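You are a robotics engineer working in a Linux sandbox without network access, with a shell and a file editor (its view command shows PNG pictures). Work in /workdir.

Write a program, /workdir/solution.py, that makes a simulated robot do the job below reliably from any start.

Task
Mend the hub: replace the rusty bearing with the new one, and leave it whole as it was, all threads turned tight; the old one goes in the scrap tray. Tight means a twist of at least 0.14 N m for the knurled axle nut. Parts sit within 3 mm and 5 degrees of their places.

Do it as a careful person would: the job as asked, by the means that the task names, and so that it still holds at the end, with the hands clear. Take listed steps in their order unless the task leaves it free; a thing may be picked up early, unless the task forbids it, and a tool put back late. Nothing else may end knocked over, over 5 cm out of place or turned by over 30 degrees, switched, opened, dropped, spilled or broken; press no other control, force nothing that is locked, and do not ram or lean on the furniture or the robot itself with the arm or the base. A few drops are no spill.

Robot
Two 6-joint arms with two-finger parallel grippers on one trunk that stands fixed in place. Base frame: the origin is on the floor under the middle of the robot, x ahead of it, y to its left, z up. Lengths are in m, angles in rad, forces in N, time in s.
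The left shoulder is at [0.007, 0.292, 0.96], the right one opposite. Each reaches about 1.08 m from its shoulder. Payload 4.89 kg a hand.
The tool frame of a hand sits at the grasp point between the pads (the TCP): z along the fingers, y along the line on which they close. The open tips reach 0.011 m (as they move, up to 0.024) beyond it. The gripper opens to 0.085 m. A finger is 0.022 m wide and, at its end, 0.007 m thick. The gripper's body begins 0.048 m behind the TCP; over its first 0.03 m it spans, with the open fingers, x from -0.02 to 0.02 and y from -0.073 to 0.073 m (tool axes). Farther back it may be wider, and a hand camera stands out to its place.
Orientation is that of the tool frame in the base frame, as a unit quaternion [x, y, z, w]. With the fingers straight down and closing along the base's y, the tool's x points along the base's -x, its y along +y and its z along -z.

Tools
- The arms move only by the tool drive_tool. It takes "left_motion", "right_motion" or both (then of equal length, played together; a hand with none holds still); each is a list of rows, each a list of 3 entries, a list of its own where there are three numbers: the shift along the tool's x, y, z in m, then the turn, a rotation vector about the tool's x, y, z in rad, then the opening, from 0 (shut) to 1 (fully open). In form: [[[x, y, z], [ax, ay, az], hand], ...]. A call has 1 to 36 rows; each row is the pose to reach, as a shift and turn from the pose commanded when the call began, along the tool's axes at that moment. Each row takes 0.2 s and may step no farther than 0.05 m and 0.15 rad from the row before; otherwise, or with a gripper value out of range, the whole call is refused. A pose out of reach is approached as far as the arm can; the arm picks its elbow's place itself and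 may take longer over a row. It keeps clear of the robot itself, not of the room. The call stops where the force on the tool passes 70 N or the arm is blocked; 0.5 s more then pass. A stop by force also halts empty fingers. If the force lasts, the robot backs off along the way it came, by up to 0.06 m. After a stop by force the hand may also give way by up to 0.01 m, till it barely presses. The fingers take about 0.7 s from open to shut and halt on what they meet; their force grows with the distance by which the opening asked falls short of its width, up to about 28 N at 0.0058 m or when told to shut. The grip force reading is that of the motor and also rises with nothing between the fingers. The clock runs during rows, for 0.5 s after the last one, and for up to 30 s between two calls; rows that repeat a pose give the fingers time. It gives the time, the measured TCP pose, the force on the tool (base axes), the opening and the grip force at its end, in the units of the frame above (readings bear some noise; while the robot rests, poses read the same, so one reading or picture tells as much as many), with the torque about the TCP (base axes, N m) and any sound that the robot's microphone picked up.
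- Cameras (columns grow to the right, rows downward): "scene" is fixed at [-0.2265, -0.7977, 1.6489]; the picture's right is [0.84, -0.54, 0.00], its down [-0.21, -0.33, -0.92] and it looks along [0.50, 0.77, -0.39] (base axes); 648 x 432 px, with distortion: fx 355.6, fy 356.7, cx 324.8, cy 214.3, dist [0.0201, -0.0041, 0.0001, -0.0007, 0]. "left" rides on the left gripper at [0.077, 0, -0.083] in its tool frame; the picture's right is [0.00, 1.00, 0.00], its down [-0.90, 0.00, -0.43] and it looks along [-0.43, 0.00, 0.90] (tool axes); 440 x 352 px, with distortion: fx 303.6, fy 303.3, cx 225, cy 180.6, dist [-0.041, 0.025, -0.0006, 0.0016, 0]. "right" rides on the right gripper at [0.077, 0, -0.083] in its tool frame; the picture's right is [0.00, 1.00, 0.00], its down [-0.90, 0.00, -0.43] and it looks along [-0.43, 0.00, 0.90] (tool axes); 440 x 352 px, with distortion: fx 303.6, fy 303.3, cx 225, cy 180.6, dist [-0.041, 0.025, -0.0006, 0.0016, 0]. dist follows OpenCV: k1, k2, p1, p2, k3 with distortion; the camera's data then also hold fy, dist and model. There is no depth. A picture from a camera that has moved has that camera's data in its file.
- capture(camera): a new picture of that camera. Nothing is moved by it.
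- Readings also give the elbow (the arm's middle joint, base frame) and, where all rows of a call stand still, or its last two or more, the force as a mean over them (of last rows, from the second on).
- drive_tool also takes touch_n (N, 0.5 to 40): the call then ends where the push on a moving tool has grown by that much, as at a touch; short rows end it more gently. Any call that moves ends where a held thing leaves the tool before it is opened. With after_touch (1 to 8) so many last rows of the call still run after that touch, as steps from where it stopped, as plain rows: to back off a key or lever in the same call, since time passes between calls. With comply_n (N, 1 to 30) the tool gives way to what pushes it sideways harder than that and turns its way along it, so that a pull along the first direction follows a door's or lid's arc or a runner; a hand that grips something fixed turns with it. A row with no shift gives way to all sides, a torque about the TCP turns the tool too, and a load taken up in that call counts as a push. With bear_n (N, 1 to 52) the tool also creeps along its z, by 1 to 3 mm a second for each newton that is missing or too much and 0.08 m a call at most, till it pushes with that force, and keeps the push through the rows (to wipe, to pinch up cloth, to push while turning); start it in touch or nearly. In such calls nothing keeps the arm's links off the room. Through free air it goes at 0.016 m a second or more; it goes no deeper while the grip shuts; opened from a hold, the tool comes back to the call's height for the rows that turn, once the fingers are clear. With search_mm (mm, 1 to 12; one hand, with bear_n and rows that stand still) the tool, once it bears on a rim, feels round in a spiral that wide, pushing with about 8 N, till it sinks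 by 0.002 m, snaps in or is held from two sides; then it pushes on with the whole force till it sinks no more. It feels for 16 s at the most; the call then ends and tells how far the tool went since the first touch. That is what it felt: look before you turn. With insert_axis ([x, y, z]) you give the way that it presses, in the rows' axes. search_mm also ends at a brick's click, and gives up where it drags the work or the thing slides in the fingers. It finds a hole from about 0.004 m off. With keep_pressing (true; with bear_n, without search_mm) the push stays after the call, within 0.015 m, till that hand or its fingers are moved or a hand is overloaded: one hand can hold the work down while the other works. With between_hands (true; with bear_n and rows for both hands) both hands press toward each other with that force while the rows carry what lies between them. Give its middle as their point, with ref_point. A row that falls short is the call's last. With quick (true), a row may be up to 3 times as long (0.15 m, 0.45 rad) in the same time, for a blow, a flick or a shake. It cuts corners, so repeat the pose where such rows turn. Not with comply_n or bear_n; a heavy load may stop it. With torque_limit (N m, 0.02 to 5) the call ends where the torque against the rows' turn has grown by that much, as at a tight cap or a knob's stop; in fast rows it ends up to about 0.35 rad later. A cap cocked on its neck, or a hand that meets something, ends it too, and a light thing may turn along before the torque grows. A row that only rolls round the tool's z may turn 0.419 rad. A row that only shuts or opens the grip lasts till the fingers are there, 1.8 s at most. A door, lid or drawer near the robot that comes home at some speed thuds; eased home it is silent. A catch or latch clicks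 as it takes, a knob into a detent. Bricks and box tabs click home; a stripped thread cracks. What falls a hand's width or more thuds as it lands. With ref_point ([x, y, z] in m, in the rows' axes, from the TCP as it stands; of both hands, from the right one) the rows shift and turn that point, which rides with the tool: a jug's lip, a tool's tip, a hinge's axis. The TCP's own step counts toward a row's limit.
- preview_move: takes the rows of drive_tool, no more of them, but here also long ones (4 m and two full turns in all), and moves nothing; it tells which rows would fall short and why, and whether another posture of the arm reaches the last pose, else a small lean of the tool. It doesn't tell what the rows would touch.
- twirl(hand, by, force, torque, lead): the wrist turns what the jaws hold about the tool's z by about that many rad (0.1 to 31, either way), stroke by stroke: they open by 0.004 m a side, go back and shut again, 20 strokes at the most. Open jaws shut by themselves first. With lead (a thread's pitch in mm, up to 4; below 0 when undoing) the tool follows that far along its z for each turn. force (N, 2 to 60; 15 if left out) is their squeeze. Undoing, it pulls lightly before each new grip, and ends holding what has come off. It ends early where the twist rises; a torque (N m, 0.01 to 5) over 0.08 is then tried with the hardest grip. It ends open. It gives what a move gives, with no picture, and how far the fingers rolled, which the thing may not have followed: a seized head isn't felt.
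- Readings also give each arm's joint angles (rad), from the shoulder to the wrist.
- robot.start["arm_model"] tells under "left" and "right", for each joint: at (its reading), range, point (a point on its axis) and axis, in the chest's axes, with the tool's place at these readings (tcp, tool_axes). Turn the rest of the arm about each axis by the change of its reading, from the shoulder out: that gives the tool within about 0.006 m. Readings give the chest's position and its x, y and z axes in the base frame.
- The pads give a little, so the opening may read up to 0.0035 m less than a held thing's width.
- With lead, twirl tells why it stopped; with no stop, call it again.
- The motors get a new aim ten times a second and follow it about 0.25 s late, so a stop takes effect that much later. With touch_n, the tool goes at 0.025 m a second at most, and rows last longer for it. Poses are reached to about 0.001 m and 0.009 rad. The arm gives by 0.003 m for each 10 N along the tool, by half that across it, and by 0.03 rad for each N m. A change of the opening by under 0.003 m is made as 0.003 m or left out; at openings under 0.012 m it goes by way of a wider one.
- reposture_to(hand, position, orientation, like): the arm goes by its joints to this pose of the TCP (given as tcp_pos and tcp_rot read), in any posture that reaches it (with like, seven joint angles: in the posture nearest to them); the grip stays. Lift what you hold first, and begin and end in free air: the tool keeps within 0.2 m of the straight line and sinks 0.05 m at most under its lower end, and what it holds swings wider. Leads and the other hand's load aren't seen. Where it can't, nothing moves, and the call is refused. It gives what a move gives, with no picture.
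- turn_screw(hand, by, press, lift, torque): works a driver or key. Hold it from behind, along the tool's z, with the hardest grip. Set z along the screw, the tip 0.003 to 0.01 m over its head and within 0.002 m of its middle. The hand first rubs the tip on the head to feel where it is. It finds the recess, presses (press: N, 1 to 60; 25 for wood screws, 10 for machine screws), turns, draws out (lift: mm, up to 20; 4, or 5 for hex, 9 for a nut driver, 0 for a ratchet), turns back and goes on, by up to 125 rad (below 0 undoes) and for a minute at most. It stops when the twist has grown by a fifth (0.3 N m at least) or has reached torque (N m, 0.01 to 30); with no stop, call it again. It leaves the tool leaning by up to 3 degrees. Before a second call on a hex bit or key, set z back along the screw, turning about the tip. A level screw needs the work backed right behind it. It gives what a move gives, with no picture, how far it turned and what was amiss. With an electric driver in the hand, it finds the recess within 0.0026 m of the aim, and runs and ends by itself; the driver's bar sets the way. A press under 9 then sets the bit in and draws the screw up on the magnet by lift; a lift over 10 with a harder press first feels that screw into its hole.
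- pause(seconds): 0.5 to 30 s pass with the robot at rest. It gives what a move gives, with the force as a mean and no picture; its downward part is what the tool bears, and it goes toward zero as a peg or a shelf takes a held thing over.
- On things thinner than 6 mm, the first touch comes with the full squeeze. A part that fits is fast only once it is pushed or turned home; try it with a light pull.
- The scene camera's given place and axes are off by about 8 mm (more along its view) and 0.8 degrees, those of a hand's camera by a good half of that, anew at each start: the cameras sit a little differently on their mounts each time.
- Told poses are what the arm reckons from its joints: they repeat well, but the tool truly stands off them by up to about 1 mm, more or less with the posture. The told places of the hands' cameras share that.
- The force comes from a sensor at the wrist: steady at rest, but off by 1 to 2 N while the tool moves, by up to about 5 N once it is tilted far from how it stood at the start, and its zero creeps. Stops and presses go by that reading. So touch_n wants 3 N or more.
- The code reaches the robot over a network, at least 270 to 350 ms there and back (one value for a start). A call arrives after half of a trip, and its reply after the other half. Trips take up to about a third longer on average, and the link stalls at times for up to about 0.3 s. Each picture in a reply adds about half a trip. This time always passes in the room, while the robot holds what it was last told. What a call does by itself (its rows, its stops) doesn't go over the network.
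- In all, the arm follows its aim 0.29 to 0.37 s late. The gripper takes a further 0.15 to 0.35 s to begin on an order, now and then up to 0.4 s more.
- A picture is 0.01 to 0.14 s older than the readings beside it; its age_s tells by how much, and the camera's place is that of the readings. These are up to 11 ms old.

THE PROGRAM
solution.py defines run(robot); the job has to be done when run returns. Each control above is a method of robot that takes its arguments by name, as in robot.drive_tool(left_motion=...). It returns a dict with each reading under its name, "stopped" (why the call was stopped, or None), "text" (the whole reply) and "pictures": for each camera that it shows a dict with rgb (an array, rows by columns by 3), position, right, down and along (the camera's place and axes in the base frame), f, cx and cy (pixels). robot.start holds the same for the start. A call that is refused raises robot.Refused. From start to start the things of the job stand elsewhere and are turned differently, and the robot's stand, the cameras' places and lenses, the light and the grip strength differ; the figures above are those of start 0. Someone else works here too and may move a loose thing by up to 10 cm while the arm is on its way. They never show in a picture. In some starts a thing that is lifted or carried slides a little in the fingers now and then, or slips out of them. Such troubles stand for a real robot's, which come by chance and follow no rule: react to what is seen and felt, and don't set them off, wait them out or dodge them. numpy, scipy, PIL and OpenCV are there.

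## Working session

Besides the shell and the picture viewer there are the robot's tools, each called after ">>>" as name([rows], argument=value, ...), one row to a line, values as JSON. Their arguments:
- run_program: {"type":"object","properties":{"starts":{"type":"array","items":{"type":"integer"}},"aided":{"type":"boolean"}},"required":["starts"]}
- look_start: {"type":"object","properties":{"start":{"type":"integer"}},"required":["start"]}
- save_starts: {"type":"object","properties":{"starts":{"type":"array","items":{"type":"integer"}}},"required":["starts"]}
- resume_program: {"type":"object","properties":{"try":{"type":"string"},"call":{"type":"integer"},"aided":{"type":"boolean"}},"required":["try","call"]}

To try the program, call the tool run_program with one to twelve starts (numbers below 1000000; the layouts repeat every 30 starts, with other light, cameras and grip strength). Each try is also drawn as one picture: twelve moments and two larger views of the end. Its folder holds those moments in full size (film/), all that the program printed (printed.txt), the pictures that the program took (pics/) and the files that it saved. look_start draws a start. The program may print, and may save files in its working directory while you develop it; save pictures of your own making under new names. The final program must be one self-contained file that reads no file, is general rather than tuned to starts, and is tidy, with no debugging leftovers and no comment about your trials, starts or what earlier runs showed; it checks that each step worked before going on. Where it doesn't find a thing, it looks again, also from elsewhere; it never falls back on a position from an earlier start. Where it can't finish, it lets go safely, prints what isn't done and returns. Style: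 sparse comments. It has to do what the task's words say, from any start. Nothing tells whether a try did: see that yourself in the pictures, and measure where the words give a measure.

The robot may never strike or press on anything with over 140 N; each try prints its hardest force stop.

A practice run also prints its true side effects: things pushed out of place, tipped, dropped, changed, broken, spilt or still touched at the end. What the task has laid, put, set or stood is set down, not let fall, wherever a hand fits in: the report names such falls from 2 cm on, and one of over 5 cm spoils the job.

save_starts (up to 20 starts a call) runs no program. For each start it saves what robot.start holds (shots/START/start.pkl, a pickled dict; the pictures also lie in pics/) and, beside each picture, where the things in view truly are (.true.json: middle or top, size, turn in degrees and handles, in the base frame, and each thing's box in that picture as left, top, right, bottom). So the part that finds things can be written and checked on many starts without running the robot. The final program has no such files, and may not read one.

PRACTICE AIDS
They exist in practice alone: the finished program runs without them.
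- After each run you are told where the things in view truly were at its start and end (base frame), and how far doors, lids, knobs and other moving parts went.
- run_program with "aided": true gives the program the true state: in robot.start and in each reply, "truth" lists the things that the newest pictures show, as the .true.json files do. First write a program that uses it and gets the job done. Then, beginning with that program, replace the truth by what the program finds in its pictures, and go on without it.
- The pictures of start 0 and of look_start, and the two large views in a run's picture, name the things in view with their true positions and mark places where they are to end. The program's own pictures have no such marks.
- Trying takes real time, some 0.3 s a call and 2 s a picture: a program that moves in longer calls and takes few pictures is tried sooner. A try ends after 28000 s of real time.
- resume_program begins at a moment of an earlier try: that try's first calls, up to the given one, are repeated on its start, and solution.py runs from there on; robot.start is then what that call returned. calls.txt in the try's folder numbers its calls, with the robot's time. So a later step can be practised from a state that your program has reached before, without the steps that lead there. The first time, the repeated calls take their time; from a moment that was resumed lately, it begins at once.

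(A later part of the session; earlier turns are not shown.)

View /tmp/m0.png

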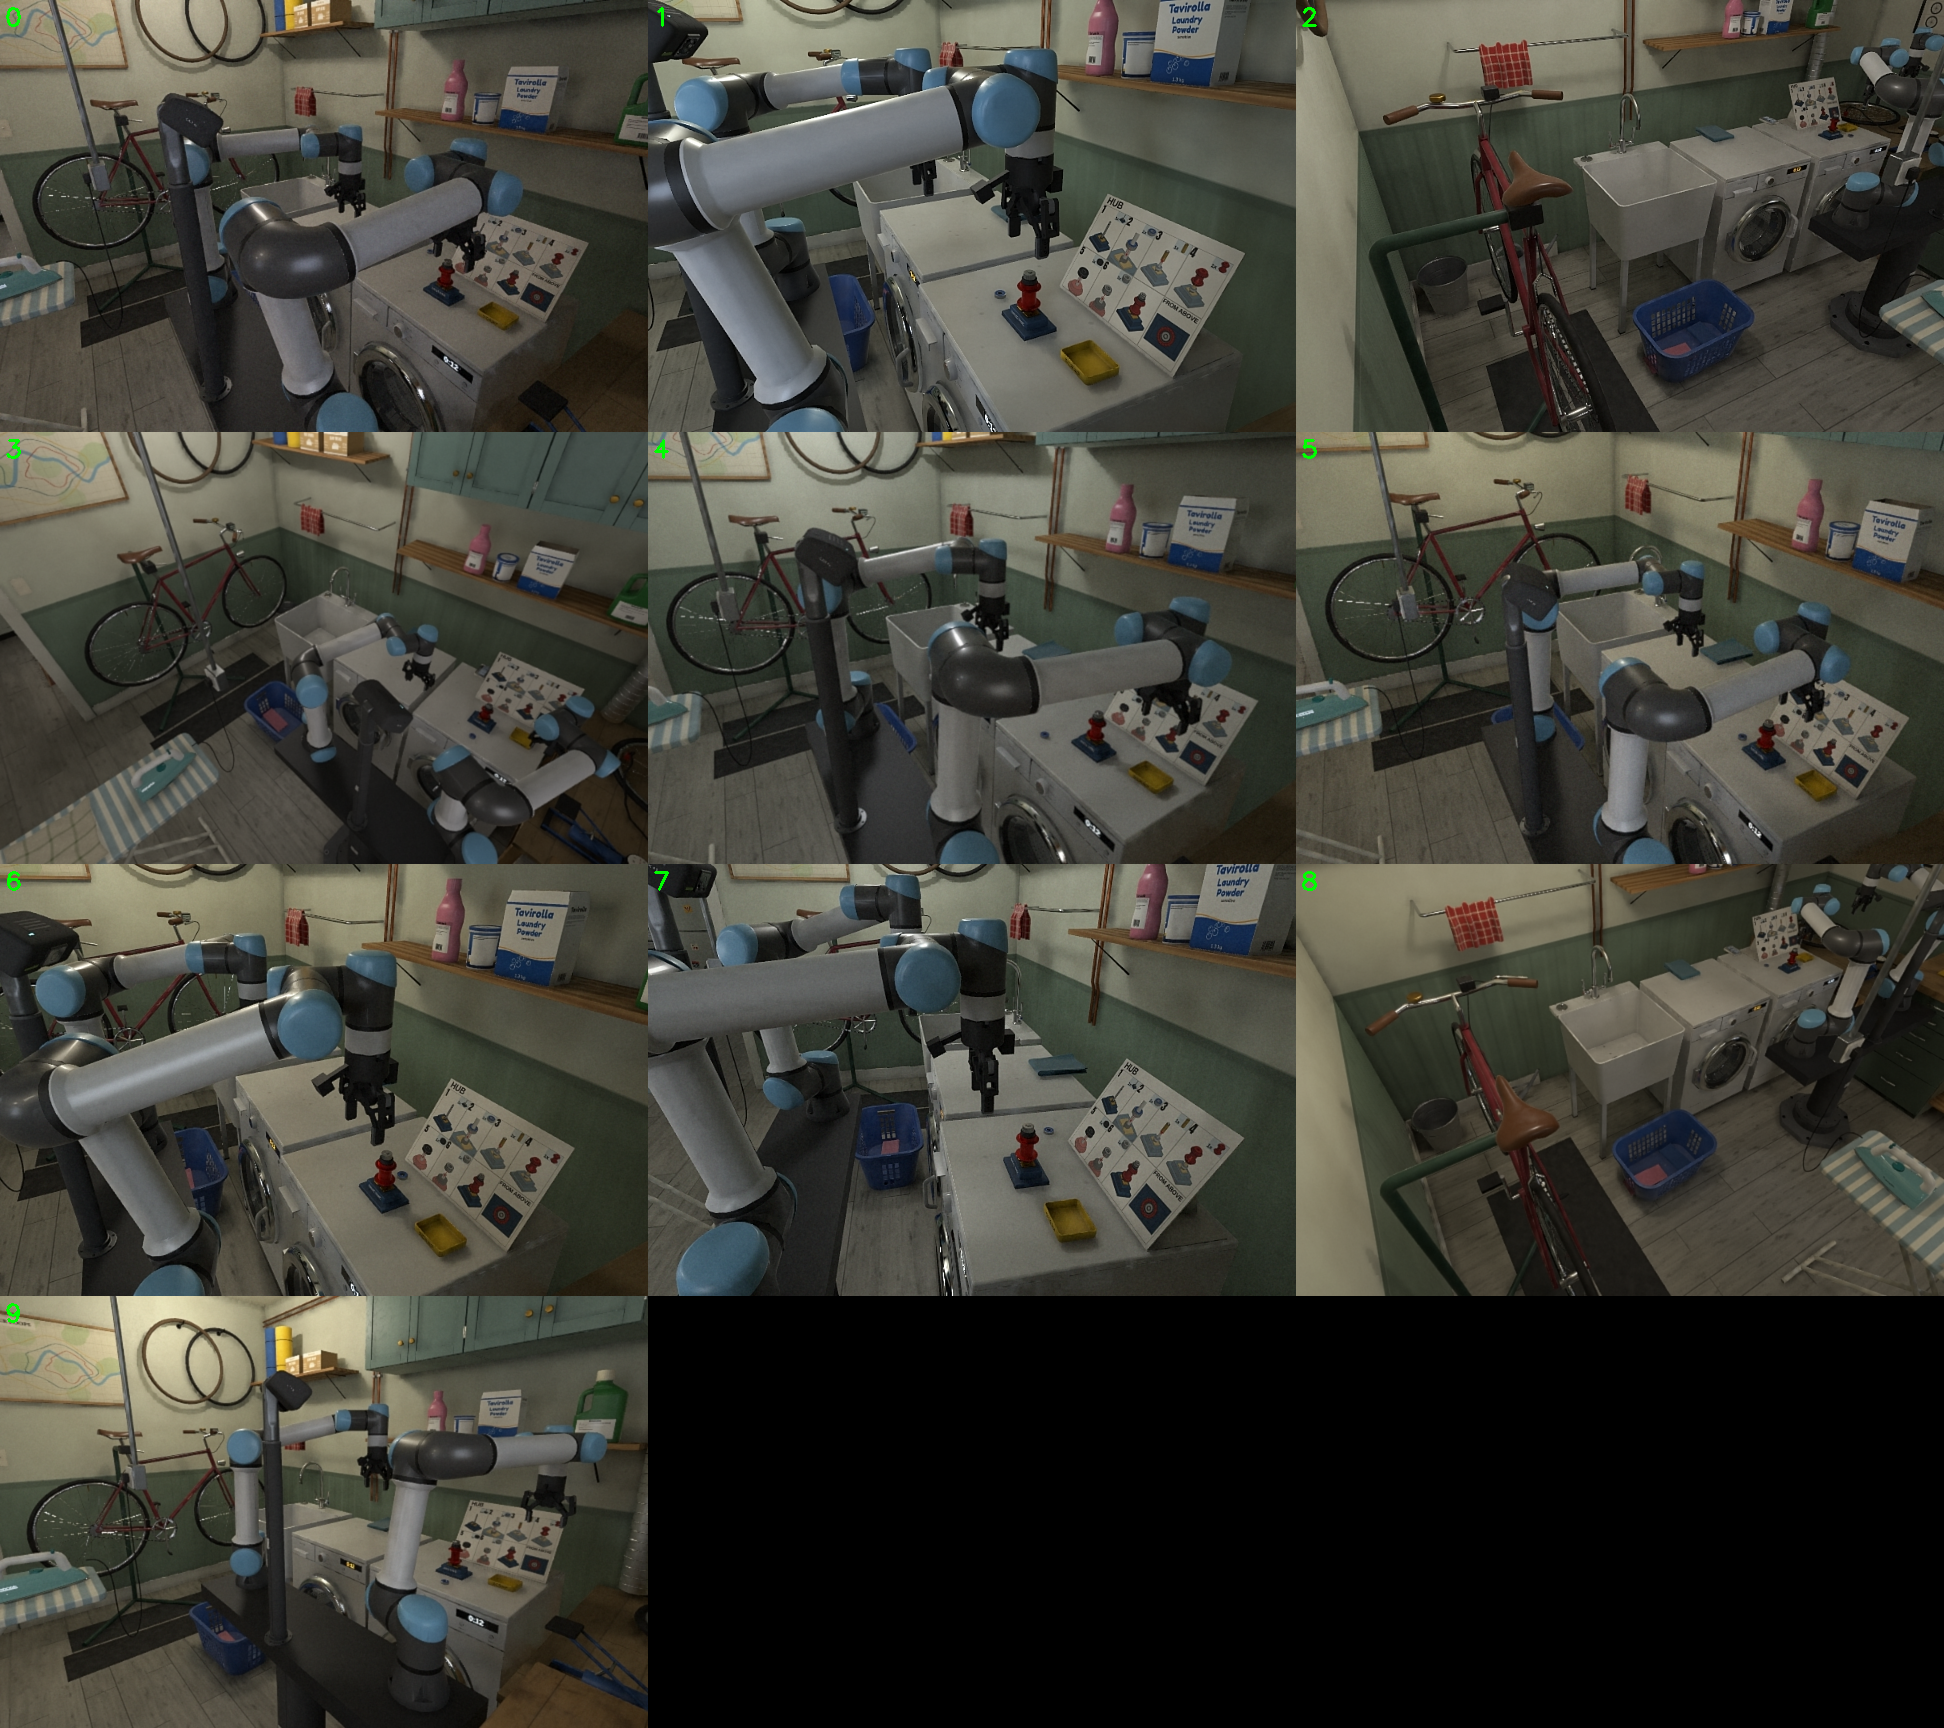

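View /tmp/m2.png

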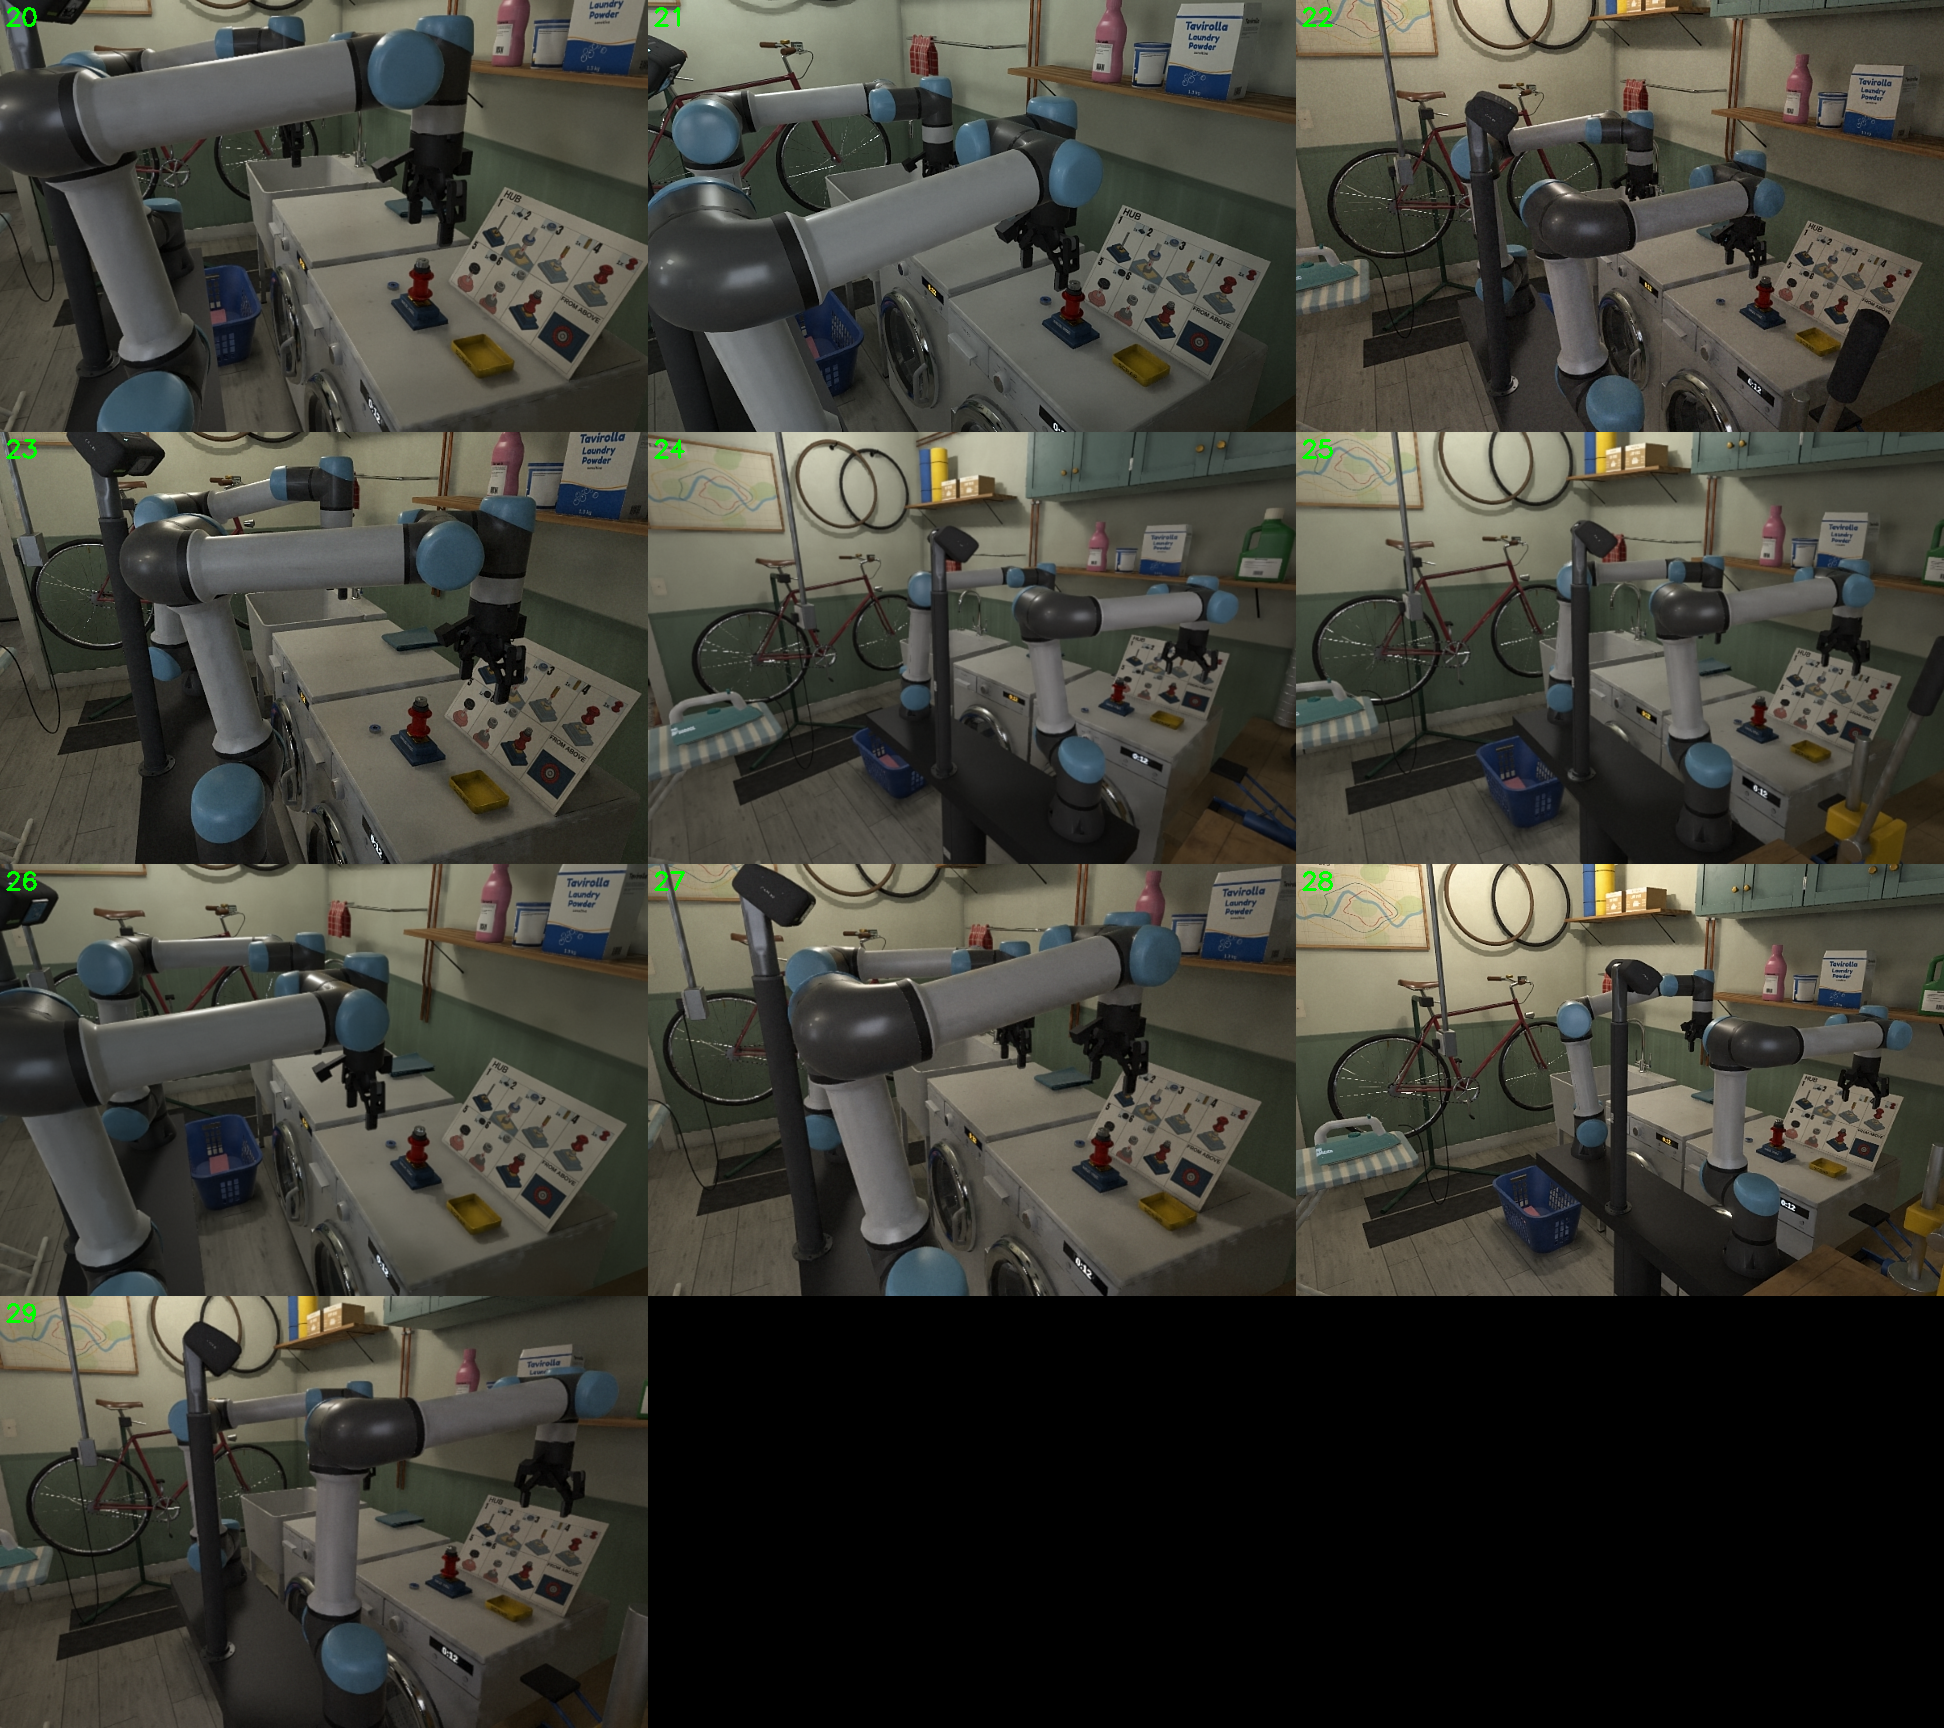

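```bash
mkdir -p /workdir/dev; cd /workdir; cat > dev/lib.py <<'EOF'
import numpy as np, cv2
from scipy.spatial.transform import Rotation as Rot
DOWN = np.diag([-1.0, 1.0, -1.0])
def ori(yaw=0.0, pitch=0.0):
    return Rot.from_euler('z', yaw).as_matrix() @ Rot.from_euler('y', -pitch).as_matrix() @ DOWN
class Arm:
    def __init__(s, robot, side):
        s.robot, s.side = robot, side
        s.r = robot.start
        s.grip = min(1.0, s.r[side + '_gripper_width'] / 0.085)
    @property
    def p(s): return np.array(s.r[s.side + '_tcp_pos'])
    @property
    def R(s): return Rot.from_quat(s.r[s.side + '_tcp_rot']).as_matrix()
    def show(s, tag):
        r = s.r; k = s.side
        print(tag, 't', r['t'], 'p', r[k+'_tcp_pos'], 'q', r[k+'_tcp_rot'], 'F', r[k+'_ft_force'], 'T', r[k+'_ft_torque'], 'w', r[k+'_gripper_width'], 'g', r[k+'_grasp_force'], 'j', r[k+'_joint angles'], 'stop', r['stopped'])
    def drive(s, rows, **kw):
        s.r = s.robot.drive_tool(**{s.side + '_motion': rows}, **kw)
        return s.r
    def move(s, p=None, R=None, grip=None, step=0.04, turn=0.13, hold=0, **kw):
        p = s.p if p is None else np.asarray(p, float)
        R = s.R if R is None else R
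        if grip is not None: s.grip = grip
        d = s.R.T @ (p - s.p); w = Rot.from_matrix(s.R.T @ R).as_rotvec()
        n = max(1, int(np.ceil(max(np.linalg.norm(d) / step, np.linalg.norm(w) / turn))))
        n = min(n, 36 - hold)
        rows = [[(d * i / n).tolist(), (w * i / n).tolist(), s.grip] for i in range(1, n + 1)]
        rows += [rows[-1]] * hold
        return s.drive(rows, **kw)
    def snap(s, name=None):
        r = s.robot.capture(camera=s.side)
        return r['pictures'][s.side]
EOF
cat > dev/explore1.py <<'EOF'
def run(robot):
    a = Arm(robot, 'right')
    T = {t['name']: t for t in robot.start['truth']} if isinstance(robot.start['truth'], list) else robot.start['truth']
    print(robot.start['truth'])
    hub = np.array(T['hub shell']['centre'])
    leaf = np.array([0.78, -0.255, 0.978])
    r = a.move([hub[0]-0.05, leaf[1], 1.16], ori(0, 0.5)); a.show('a'); print(r['text']); print(list(r['pictures']))
    a.snap()
    n = np.array([-0.81, 0, 0.59]); up = np.array([0.59, 0, 0.81])
    for v, ys in ((0.07, (0.15, 0.05, -0.05, -0.15)), (-0.05, (-0.15, -0.05, 0.05, 0.15))):
        for y in ys:
            R = ori(0, 0.3)
            c = leaf + up * v + np.array([0, y, 0])
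            along = R @ np.array([-0.43, 0, 0.9])
            cam = c - along * 0.19
            p = cam - R @ np.array([0.077, 0, -0.083])
            p[2] = max(p[2], 1.03)
            r = a.move(p, R); a.show('l')
            a.snap()
    a.move([hub[0], hub[1], 1.1], ori(0, 0)); a.show('h'); a.snap()
    a.move([hub[0], hub[1], 1.03], ori(0, 0)); a.show('h'); a.snap()
    a.move([hub[0]-0.08, hub[1], 1.03], ori(0, 0.5)); a.show('h'); a.snap()
    a.move([hub[0]-0.07, hub[1], 0.96], ori(0, 0.8)); a.show('h'); a.snap()
    a.move([hub[0]-0.1, hub[1], 1.1], ori(0, 0)); a.show('h'); 
EOF
cat dev/lib.py dev/explore1.py > solution.py
```

```text
(no output)
```

>>> run_program(starts=[16], aided=true)

```text
start 16: the program ran to its end; ended at 32 s after 27 calls; force stops 0; side effects: none; picture: runs/003_start16/film.png
truly, at the start (base frame, m): new bearing middle [0.586, 0.0, 0.855], turned 109.0 degrees; hub shell middle [0.54, -0.16, 0.932], turned -90.0 degrees; dust cover middle [0.54, -0.16, 0.972], turned -90.0 degrees; knurled axle nut middle [0.54, -0.16, 0.986], turned -90.0 degrees; scrap top [0.58, -0.35, 0.854], turned -90.0 degrees; scrap tray middle [0.58, -0.35, 0.861], turned -90.0 degrees; axle vise middle [0.54, -0.16, 0.922], turned -90.0 degrees; leaflet middle [0.78, -0.255, 0.978], turned -88.0 degrees; foot pump pedal middle [0.35, -0.64, 0.867], turned to -0.0 degrees (shut 0.0, open 24.0); tumble dryer water tank middle [0.413, 0.028, 0.768], slid to 0.0 (shut 0.0, open 0.2)
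truly, at the end (base frame, m): new bearing middle [0.586, 0.0, 0.855], turned 109.0 degrees; hub shell middle [0.54, -0.16, 0.932], turned -90.0 degrees; dust cover middle [0.54, -0.16, 0.972], turned -90.0 degrees; knurled axle nut middle [0.54, -0.16, 0.986], turned -90.0 degrees; scrap top [0.58, -0.35, 0.854], turned -90.0 degrees; axle vise middle [0.54, -0.16, 0.922], turned -90.0 degrees; scrap tray middle [0.58, -0.35, 0.861], turned -90.0 degrees; tumble dryer program dial middle [0.331, -0.155, 0.776], turned to -0.0 degrees (shut 0.0, open 315.0); tumble dryer water tank middle [0.413, 0.028, 0.768], slid to 0.0 (shut 0.0, open 0.2); leaflet middle [0.78, -0.255, 0.978], turned -88.0 degrees
truly, parts that move: foot pump pedal turns from 0 (shut) to 24 (open) degrees: -0 at the start, -0 to -0 on the way, -0 at the end; tumble dryer water tank slides from 0 (shut) to 200 (open) mm: 0 at the start, 0 to 0 on the way, 0 at the end; tumble dryer program dial turns from 0 (shut) to 315 (open) degrees: -0 at the start, -0 to -0 on the way, -0 at the end
e tool's z of: [2.967, -3.142]
chest position: [0.0, 0.0, 0.9601]
chest axes: [[1.0, 0.0, 0.0], [0.0, 1.0, 0.0], [0.0, 0.0, 1.0]]
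[]
l t 5.1 p [0.7904, -0.103, 1.1179] q [-0.001, 0.989, 0.002, 0.15] F [0.0, -0.3, -0.3] T [0.01, -0.06, 0.04] w 0.0851 g 0.0 j [0.264, 0.572, 0.0, 0.993, 1.859, 1.646, 0.25] stop None
l t 7.2 p [0.791, -0.2055, 1.1179] q [-0.001, 0.989, -0.001, 0.15] F [-0.5, -0.6, 0.1] T [0.04, -0.07, 0.04] w 0.0851 g 0.0 j [0.12, 0.471, 0.0, 1.147, 1.916, 1.606, 0.112] stop None
l t 9.3 p [0.7908, -0.3053, 1.1176] q [-0.001, 0.989, -0.001, 0.15] F [-0.4, -0.2, 0.0] T [-0.01, -0.07, 0.04] w 0.0851 g 0.1 j [-0.03, 0.41, 0.0, 1.239, 1.95, 1.562, -0.031] stop None
l t 11.4 p [0.7906, -0.4049, 1.1174] q [-0.001, 0.989, -0.001, 0.15] F [-0.5, -0.9, 0.2] T [0.07, -0.08, 0.06] w 0.0851 g 0.0 j [-0.182, 0.384, 0.0, 1.274, 1.955, 1.517, -0.178] stop None
l t 13.6 p [0.7201, -0.4046, 1.0298] q [0.002, 0.989, 0.001, 0.15] F [0.0, -0.7, 0.1] T [0.06, 0.0, 0.05] w 0.0851 g 0.1 j [-0.204, 0.264, 0.0, 1.667, 2.225, 1.51, -0.19] stop None
l t 15.8 p [0.7202, -0.3045, 1.0299] q [-0.003, 0.989, 0.0, 0.149] F [0.2, -0.8, 0.0] T [0.09, 0.0, 0.05] w 0.0851 g 0.0 j [-0.033, 0.29, 0.0, 1.634, 2.224, 1.56, -0.037] stop None
l t 17.9 p [0.7195, -0.2055, 1.0302] q [0.003, 0.989, 0.0, 0.149] F [-0.5, -0.7, -0.2] T [0.08, -0.12, 0.06] w 0.0851 g 0.2 j [0.134, 0.349, 0.0, 1.552, 2.197, 1.611, 0.133] stop None
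l t 20.1 p [0.7204, -0.1049, 1.0304] q [-0.002, 0.989, 0.0, 0.148] F [-0.2, -0.6, -0.1] T [0.06, -0.06, 0.06] w 0.0851 g 0.1 j [0.29, 0.443, 0.0, 1.41, 2.14, 1.653, 0.272] stop None
h t 22.8 p [0.5399, -0.1599, 1.0996] q [0.0, 1.0, 0.001, 0.004] F [0.2, 0.3, -0.1] T [-0.06, 0.04, 0.02] w 0.0851 g 0.0 j [0.248, 0.087, 0.0, 1.592, 1.688, 1.571, 0.248] stop None
h t 24.7 p [0.539, -0.1591, 1.0302] q [0.0, 1.0, 0.0, -0.002] F [0.0, 0.3, 0.5] T [-0.03, 0.0, 0.02] w 0.0851 g 0.1 j [0.25, 0.126, 0.0, 1.728, 1.85, 1.569, 0.25] stop None
h t 27.0 p [0.4602, -0.1608, 1.0301] q [0.001, 0.969, 0.001, 0.248] F [-0.5, -1.4, 0.2] T [0.12, -0.09, 0.1] w 0.0851 g 0.0 j [0.382, -0.182, 0.0, 2.231, 2.52, 1.751, 0.34] stop None
h t 29.1 p [0.4702, -0.16, 0.9594] q [0.0, 0.922, -0.002, 0.388] F [-0.3, -1.8, 0.3] T [0.09, -0.05, 0.22] w 0.0851 g 0.0 j [0.443, 0.072, 0.0, 2.466, 3.281, 1.885, 0.319] stop None
h t 32.3 p [0.4396, -0.1608, 1.1007] q [0.0, 1.0, 0.001, 0.003] F [-0.1, 0.2, -0.4] T [-0.02, -0.01, -0.01] w 0.0851 g 0.1 j [0.304, -0.12, 0.0, 1.792, 1.677, 1.571, 0.304] stop None
```

```bash
cd /workdir; ls runs/003_start16 runs/003_start16/pics; head -c 4500 runs/003_start16/printed.txt; cat runs/003_start16/calls.txt | head -20
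cat > dev/mont.py <<'EOF'
import sys, cv2, numpy as np, glob
out, cols, sc = sys.argv[1], int(sys.argv[2]), float(sys.argv[3])
ims=[]
for f in sys.argv[4:]:
    im=cv2.imread(f); im=cv2.resize(im,None,fx=sc,fy=sc,interpolation=cv2.INTER_CUBIC)
    im=np.clip(255*(im/255.)**0.7,0,255).astype(np.uint8)
    cv2.putText(im,f.split('/')[-1][:-4]+' '+f.split('/')[1][-12:],(3,14),0,0.45,(0,255,0),1); ims.append(im)
h=max(i.shape[0] for i in ims); w=max(i.shape[1] for i in ims)
ims=[cv2.copyMakeBorder(i,0,h-i.shape[0],0,w-i.shape[1],cv2.BORDER_CONSTANT) for i in ims]
while len(ims)%cols: ims.append(np.zeros_like(ims[0]))
cv2.imwrite(out,np.vstack([np.hstack(ims[i:i+cols]) for i in range(0,len(ims),cols)]))
EOF
python3 dev/mont.py /tmp/a.png 4 1.1 runs/003_start16/pics/*right.png
```

```text
runs/003_start16:
calls.txt
film
film.png
pics
printed.txt
solution.py

runs/003_start16/pics:
000_left.json
000_left.png
000_right.json
000_right.png
000_scene.json
000_scene.png
002_right.json
002_right.png
005_right.json
005_right.png
007_right.json
007_right.png
009_right.json
009_right.png
012_right.json
012_right.png
014_right.json
014_right.png
016_right.json
016_right.png
019_right.json
019_right.png
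021_right.json
021_right.png
023_right.json
023_right.png
026_right.json
026_right.png
028_right.json
028_right.png
031_right.json
031_right.png
[{'name': 'new bearing', 'centre': [0.586, 0.0, 0.855], 'size': [0.032, 0.032, 0.01], 'yaw': 109.0, 'tilt': 0, 'foot_top_z': [0.85, 0.86]}, {'name': 'hub shell', 'centre': [0.54, -0.16, 0.932], 'size': [0.058, 0.058, 0.07], 'yaw': -90.0, 'tilt': 0, 'foot_top_z': [0.897, 0.967]}, {'name': 'dust cover', 'centre': [0.54, -0.16, 0.972], 'size': [0.037, 0.037, 0.011], 'yaw': -90.0, 'tilt': 0, 'foot_top_z': [0.967, 0.978]}, {'name': 'knurled axle nut', 'centre': [0.54, -0.16, 0.986], 'size': [0.029, 0.029, 0.014], 'yaw': -90.0, 'tilt': 0, 'foot_top_z': [0.979, 0.993]}, {'name': 'scrap', 'top': [0.58, -0.35, 0.854], 'size': [0.094, 0.079], 'yaw': -90.0}, {'name': 'scrap tray', 'centre': [0.58, -0.35, 0.861], 'size': [0.1, 0.085, 0.022], 'yaw': -90.0, 'tilt': 0, 'foot_top_z': [0.85, 0.872]}, {'name': 'axle vise', 'centre': [0.54, -0.16, 0.922], 'size': [0.12, 0.09, 0.145], 'yaw': -90.0, 'tilt': 0, 'foot_top_z': [0.85, 0.995]}, {'name': 'leaflet', 'centre': [0.78, -0.255, 0.978], 'size': [0.4, 0.188, 0.257], 'yaw': -88.0, 'tilt': 0, 'foot_top_z': [0.85, 1.107]}, {'name': 'foot pump pedal', 'centre': [0.35, -0.64, 0.867], 'handles': [[0.35, -0.61, 0.892]], 'moves': 'turns', 'axis': [-1.0, 0.0, 0.0], 'pivot': [0.35, -0.82, 0.76], 'now': -0.0, 'shut_open': [0.0, 24.0]}, {'name': 'tumble dryer water tank', 'centre': [0.413, 0.028, 0.768], 'handles': [[0.317, 0.03, 0.751]], 'moves': 'slides', 'axis': [-1.0, 0.0, 0.0], 'now': 0.0, 'shut_open': [0.0, 0.2]}]
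a t 1.9 p [0.4895, -0.2544, 1.1603] q [0.003, 0.969, -0.001, 0.246] F [-0.2, -1.4, 0.1] T [0.13, -0.07, 0.13] w 0.0851 g 0.1 j [0.099, -0.36, 0.0, 2.014, 2.149, 1.621, 0.093] stop None
t: 1.9
left_tcp_pos: [0.4696, 0.0656, 1.1615]
left_tcp_rot: [0.0, 1.0, 0.0, 0.0]
left_ft_force: [0.1, 0.0, 0.0]
left_ft_torque: [0.0, 0.02, -0.02]
left_gripper_width: 0.0851
left_grasp_force: 0.0
left_joint angles: [0.463, 0.079, 0.0, 1.442, 1.52, 1.571, 0.463]
left_elbow: [0.087, 0.3989, 1.3841]
right_tcp_pos: [0.4895, -0.2544, 1.1603]
right_tcp_rot: [0.003, 0.969, -0.001, 0.246]
right_ft_force: [-0.2, -1.4, 0.1]
right_ft_torque: [0.13, -0.07, 0.13]
right_gripper_width: 0.0851
right_grasp_force: 0.1
right_joint angles: [0.099, -0.36, 0.0, 2.014, 2.149, 1.621, 0.093]
right_elbow: [-0.0899, -0.4281, 1.3581]
right joints allow a turn about the tool's z of: [2.967, -3.142]
chest position: [0.0, 0.0, 0.9601]
chest axes: [[1.0, 0.0, 0.0], [0.0, 1.0, 0.0], [0.0, 0.0, 1.0]]
[]
l t 5.1 p [0.7904, -0.103, 1.1179] q [-0.001, 0.989, 0.002, 0.15] F [0.0, -0.3, -0.3] T [0.01, -0.06, 0.04] w 0.0851 g 0.0 j [0.264, 0.572, 0.0, 0.993, 1.859, 1.646, 0.25] stop None
l t 7.2 p [0.791, -0.2055, 1.1179] q [-0.001, 0.989, -0.001, 0.15] F [-0.5, -0.6, 0.1] T [0.04, -0.07, 0.04] w 0.0851 g 0.0 j [0.12, 0.471, 0.0, 1.147, 1.916, 1.606, 0.112] stop None
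l t 9.3 p [0.7908, -0.3053, 1.1176] q [-0.001, 0.989, -0.001, 0.15] F [-0.4, -0.2, 0.0] T [-0.01, -0.07, 0.04] w 0.0851 g 0.1 j [-0.03, 0.41, 0.0, 1.239, 1.95, 1.562, -0.031] stop None
l t 11.4 p [0.7906, -0.4049, 1.1174] q [-0.001, 0.989, -0.001, 0.15] F [-0.5, -0.9, 0.2] T [0.07, -0.08, 0.06] w 0.0851 g 0.0 j [-0.182, 0.384, 0.0, 1.274, 1.955, 1.517, -0.178] stop None
l t 13.6 p [0.7201, -0.4046, 1.0298] q [0.002, 0.989, 0.001, 0.15] F [0.0, -0.7, 0.1] T [0.06, 0.0, 0.05] w 0.0851 g 0.1 j [-0.204, 0.264, 0.0, 1.667, 2.225, 1.51, -0.19] stop None
l t 15.8 p [0.7202, -0.3045, 1.0299] q [-0.003, 0.989, 0.0, 0.149] F [0.2, -0.8, 0.0] T [0.09, 0.0, 0.05] w 0.0851 g 0.0 j [-0.033, 0.29, 0.0, 1.634, 2.224, 1.56, -0.037] stop None
l t 17.9 p [0.7195, -0.2055, 1.0302] q [0.003, 0.989, 0.0, 0.149] F [-0.5, -0.7, -0.2] T [0.08, -0.12, 0.06] w 0.0851 g 0.2 j [0.134, 0.349, 0.0, 1.552, 2.197, 1.611, 0.133] stop None
l t 20.1 p [0.7204, -0.1049, 1.0304] q [-0.002, 0.989, 0.0, 0.148] F [-0.2, -0.6, -0.1] T [0.06, -0.06, 0.06] w 0.0851 g 0.1 j [0.29, 0.443, 0.0, 1.41, 2.14, 1.653, 0.272] stop None
h t 22.8 p [0.5399, -0.1599, 1.0996] q [0.0, 1.0, 0.001, 0.004] F [0.2, 0.3, -0.1] T [-0.06, 0.04, 0.02] w 0.0851 g 0.0 j [0.248, 0.087, 0.0, 1.592, 1.688, 1.571, 0.248] stop None
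h t 24.7 p [0.539, -0.1591, 1.0302] q [0.0, 1.0, 0.0, -0.002] F [0.0, 0.3, 0.5] T [-0.03, 0.0, 0.02] w 0.0851 g 0.1 j [0.25, 0.126, 0.0, 1.728, 1.85, 1.569, 0.25] stop None
h t 27.0 p [0.4602, -0.1608, 1.0301] q [0.001, 0.969, 0.001, 0.248] F [-0.5, -1.4, 0.2] T [0.12, -0.09, 0.1] w 0.0851 g 0.0 j [0.382, -0.182, 0.0, 2.231, 2.52, 1.751, 0.34] stop None
h t 29.1 p [0.4702, -0.16, 0.9594] q [0.0, 0.922, -0.002, 0.388] F1 1.9 s drive_tool
2 2.2 s capture
3 5.1 s drive_tool
4 5.5 s capture
5 7.2 s drive_tool
6 7.6 s capture
7 9.3 s drive_tool
8 9.7 s capture
9 11.4 s drive_tool
10 11.7 s capture
11 13.6 s drive_tool
12 14.0 s capture
13 15.8 s drive_tool
14 16.1 s capture
15 17.9 s drive_tool
16 18.3 s capture
17 20.1 s drive_tool
18 20.4 s capture
19 22.8 s drive_tool
20 23.1 s capture
```

View /tmp/a.png

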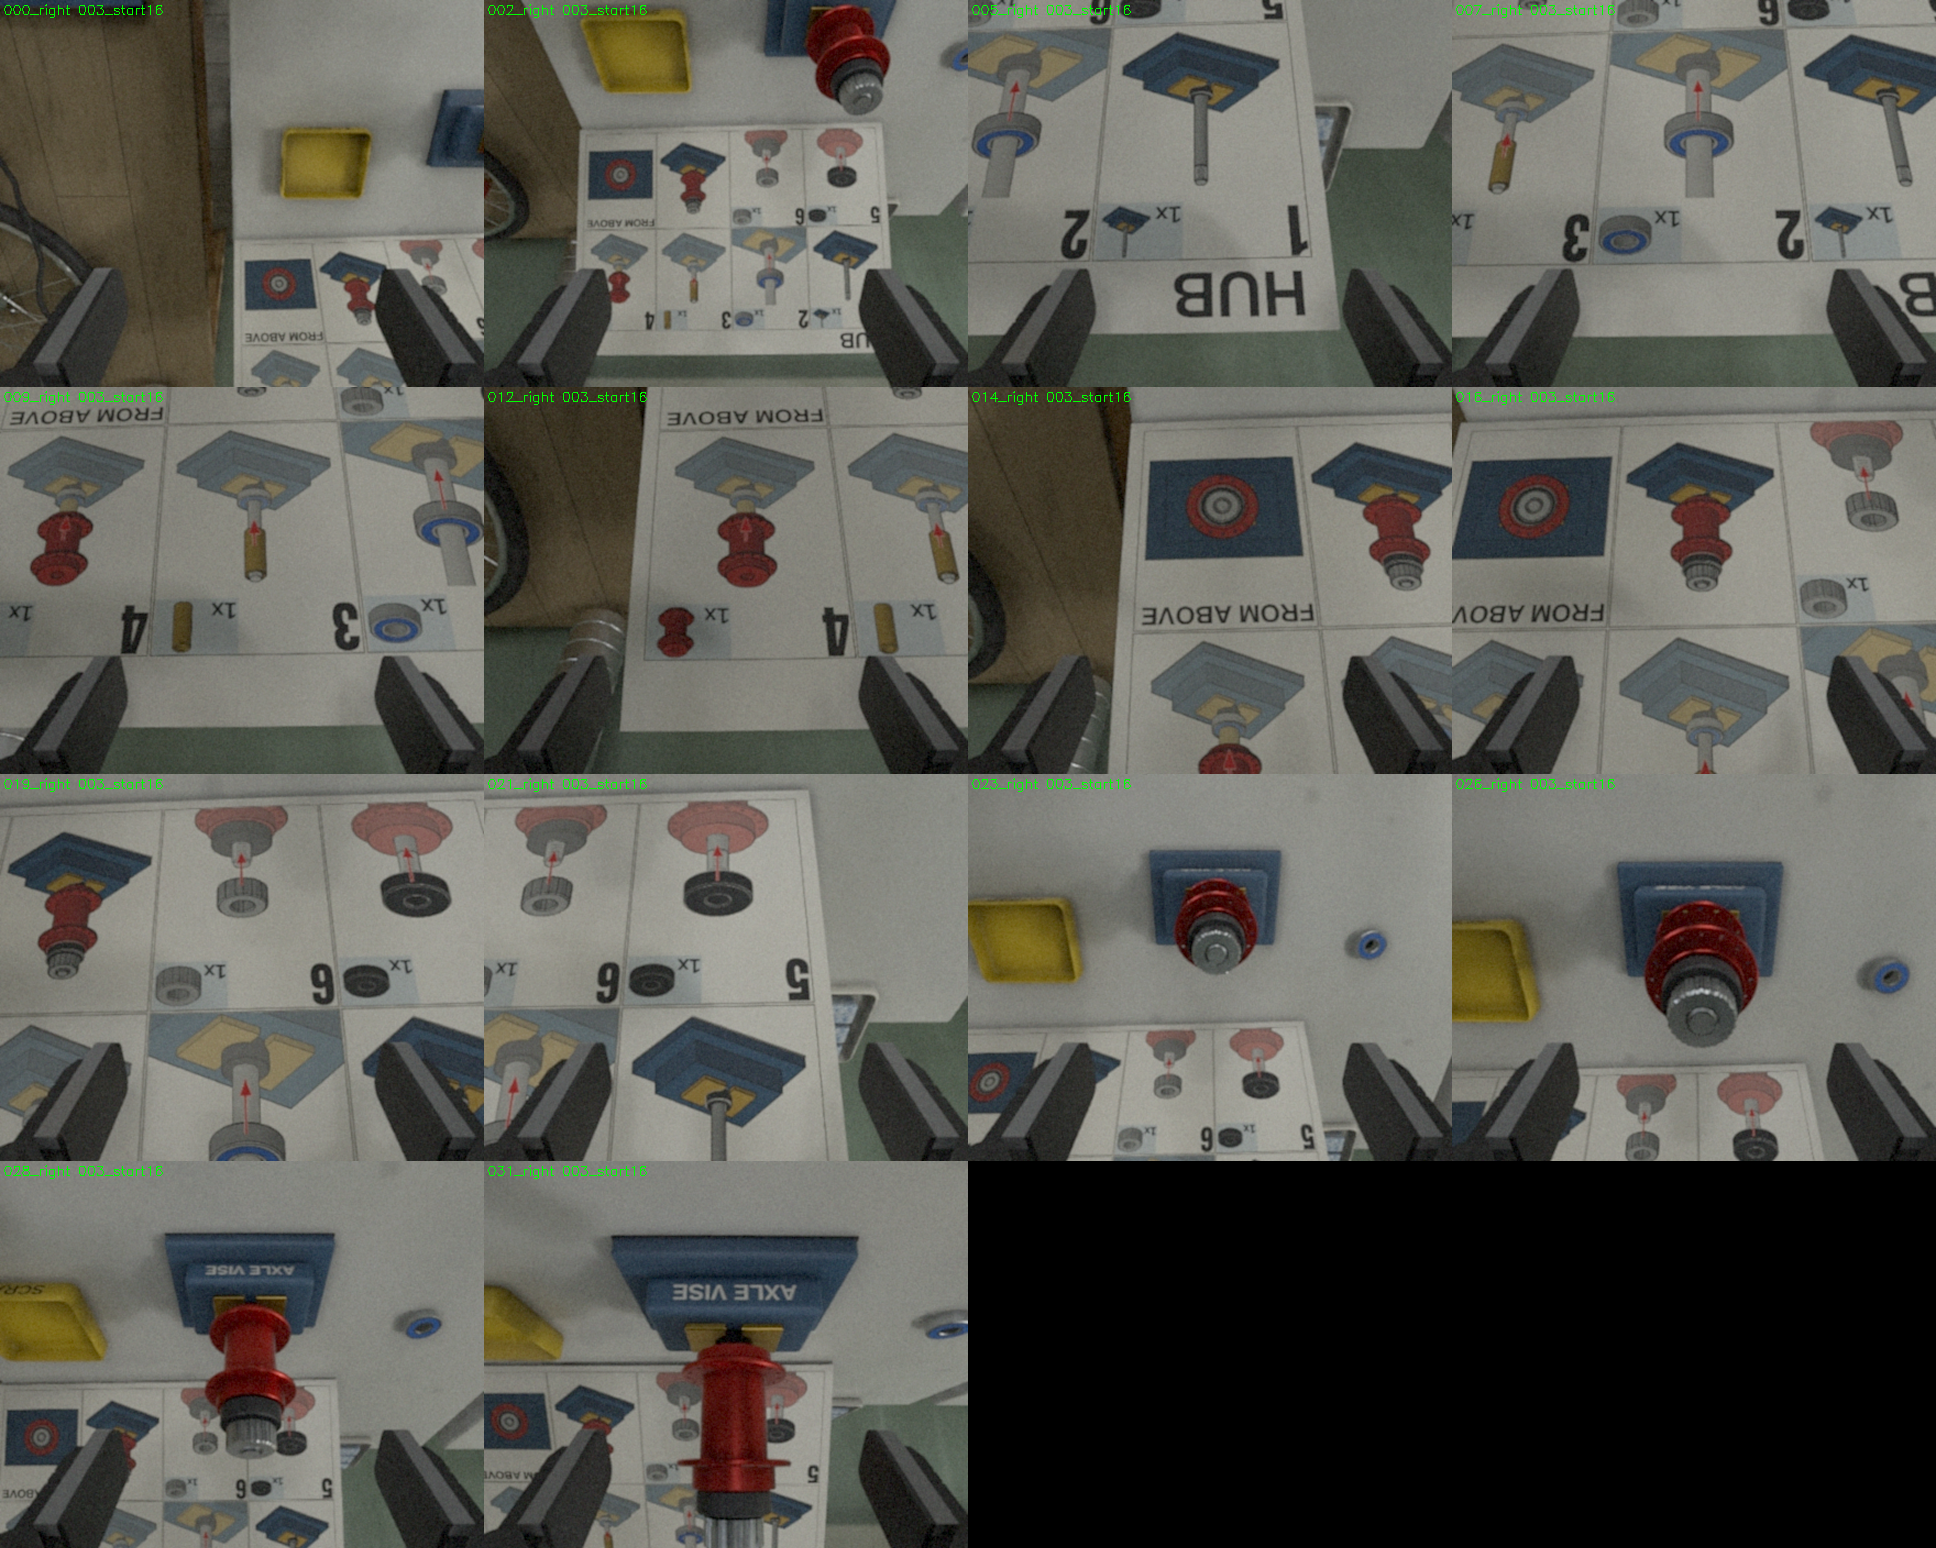

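```bash
cd /workdir; cat > dev/explore2.py <<'EOF'
def tr(r, names=('nut','cover','shell','bearing','spacer','sleeve')):
    for t in r.get('truth') or []:
        if any(n in t['name'] for n in names): print('    T', t['name'], t.get('centre'), t.get('size'), t.get('yaw'), t.get('tilt'), t.get('foot_top_z'))
def extra(r):
    for l in r['text'].split('\n'):
        if not l.startswith(('left_', 'right_', 'chest', 't:')): print('    >', l)
    print('    keys', [k for k in r if not k.startswith(('left_', 'right_', 'chest'))])
def run(robot):
    a = Arm(robot, 'right')
    hub = np.array([0.64, -0.11, 0])
    Z = np.array([0, 0, 1.0])
    spot = hub + [-0.12, -0.1, 0]
    a.move(spot + Z * 0.90, ori(), grip=0.0); a.show('m')
    a.r = robot.pause(seconds=1); a.show('pause')
    for k in range(3):
        a.move(spot + Z * 0.90, ori()); a.show('fix')
    a.drive([[[0, 0, 0], [0, 0, 0], 0.0]]); a.show('null')
    for k in range(3):
        a.drive([[[0.0003, 0, 0], [0, 0, 0], 0.0]]); a.show('x+.3')
    for k in range(3):
        a.drive([[[-0.0003, 0, 0], [0, 0, 0], 0.0]]); a.show('x-.3')
    for g in (0.0, 0.38, 0.55):
        a.move(spot + Z * 0.885, ori(), grip=g, hold=3); a.show('pre')
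        a.move(spot + Z * 0.86, ori(), step=0.001, touch_n=4); a.show('touch %g' % g); extra(a.r)
        a.r = robot.pause(seconds=0.5); a.show('pause')
        a.move(spot + Z * 0.885, ori()); a.show('up')
    a.move(spot + Z * 1.05, ori(), grip=0.55)
    a.move(hub + Z * 1.05, ori()); a.snap()
    a.move(hub + Z * 1.0045, ori()); a.show('at')
    a.move(hub + Z * 1.0045, ori()); a.show('at')
    a.move(grip=0.25, hold=3); a.show('grip'); a.snap(); 
    for k in range(4):
        a.r = robot.twirl(hand='right', by=-6.28, force=30, lead=-1.5); a.show('tw'); extra(a.r)
        r = robot.capture(camera='right'); tr(r)
EOF
cat dev/lib.py dev/explore2.py > solution.py
```

```text
(no output)
```

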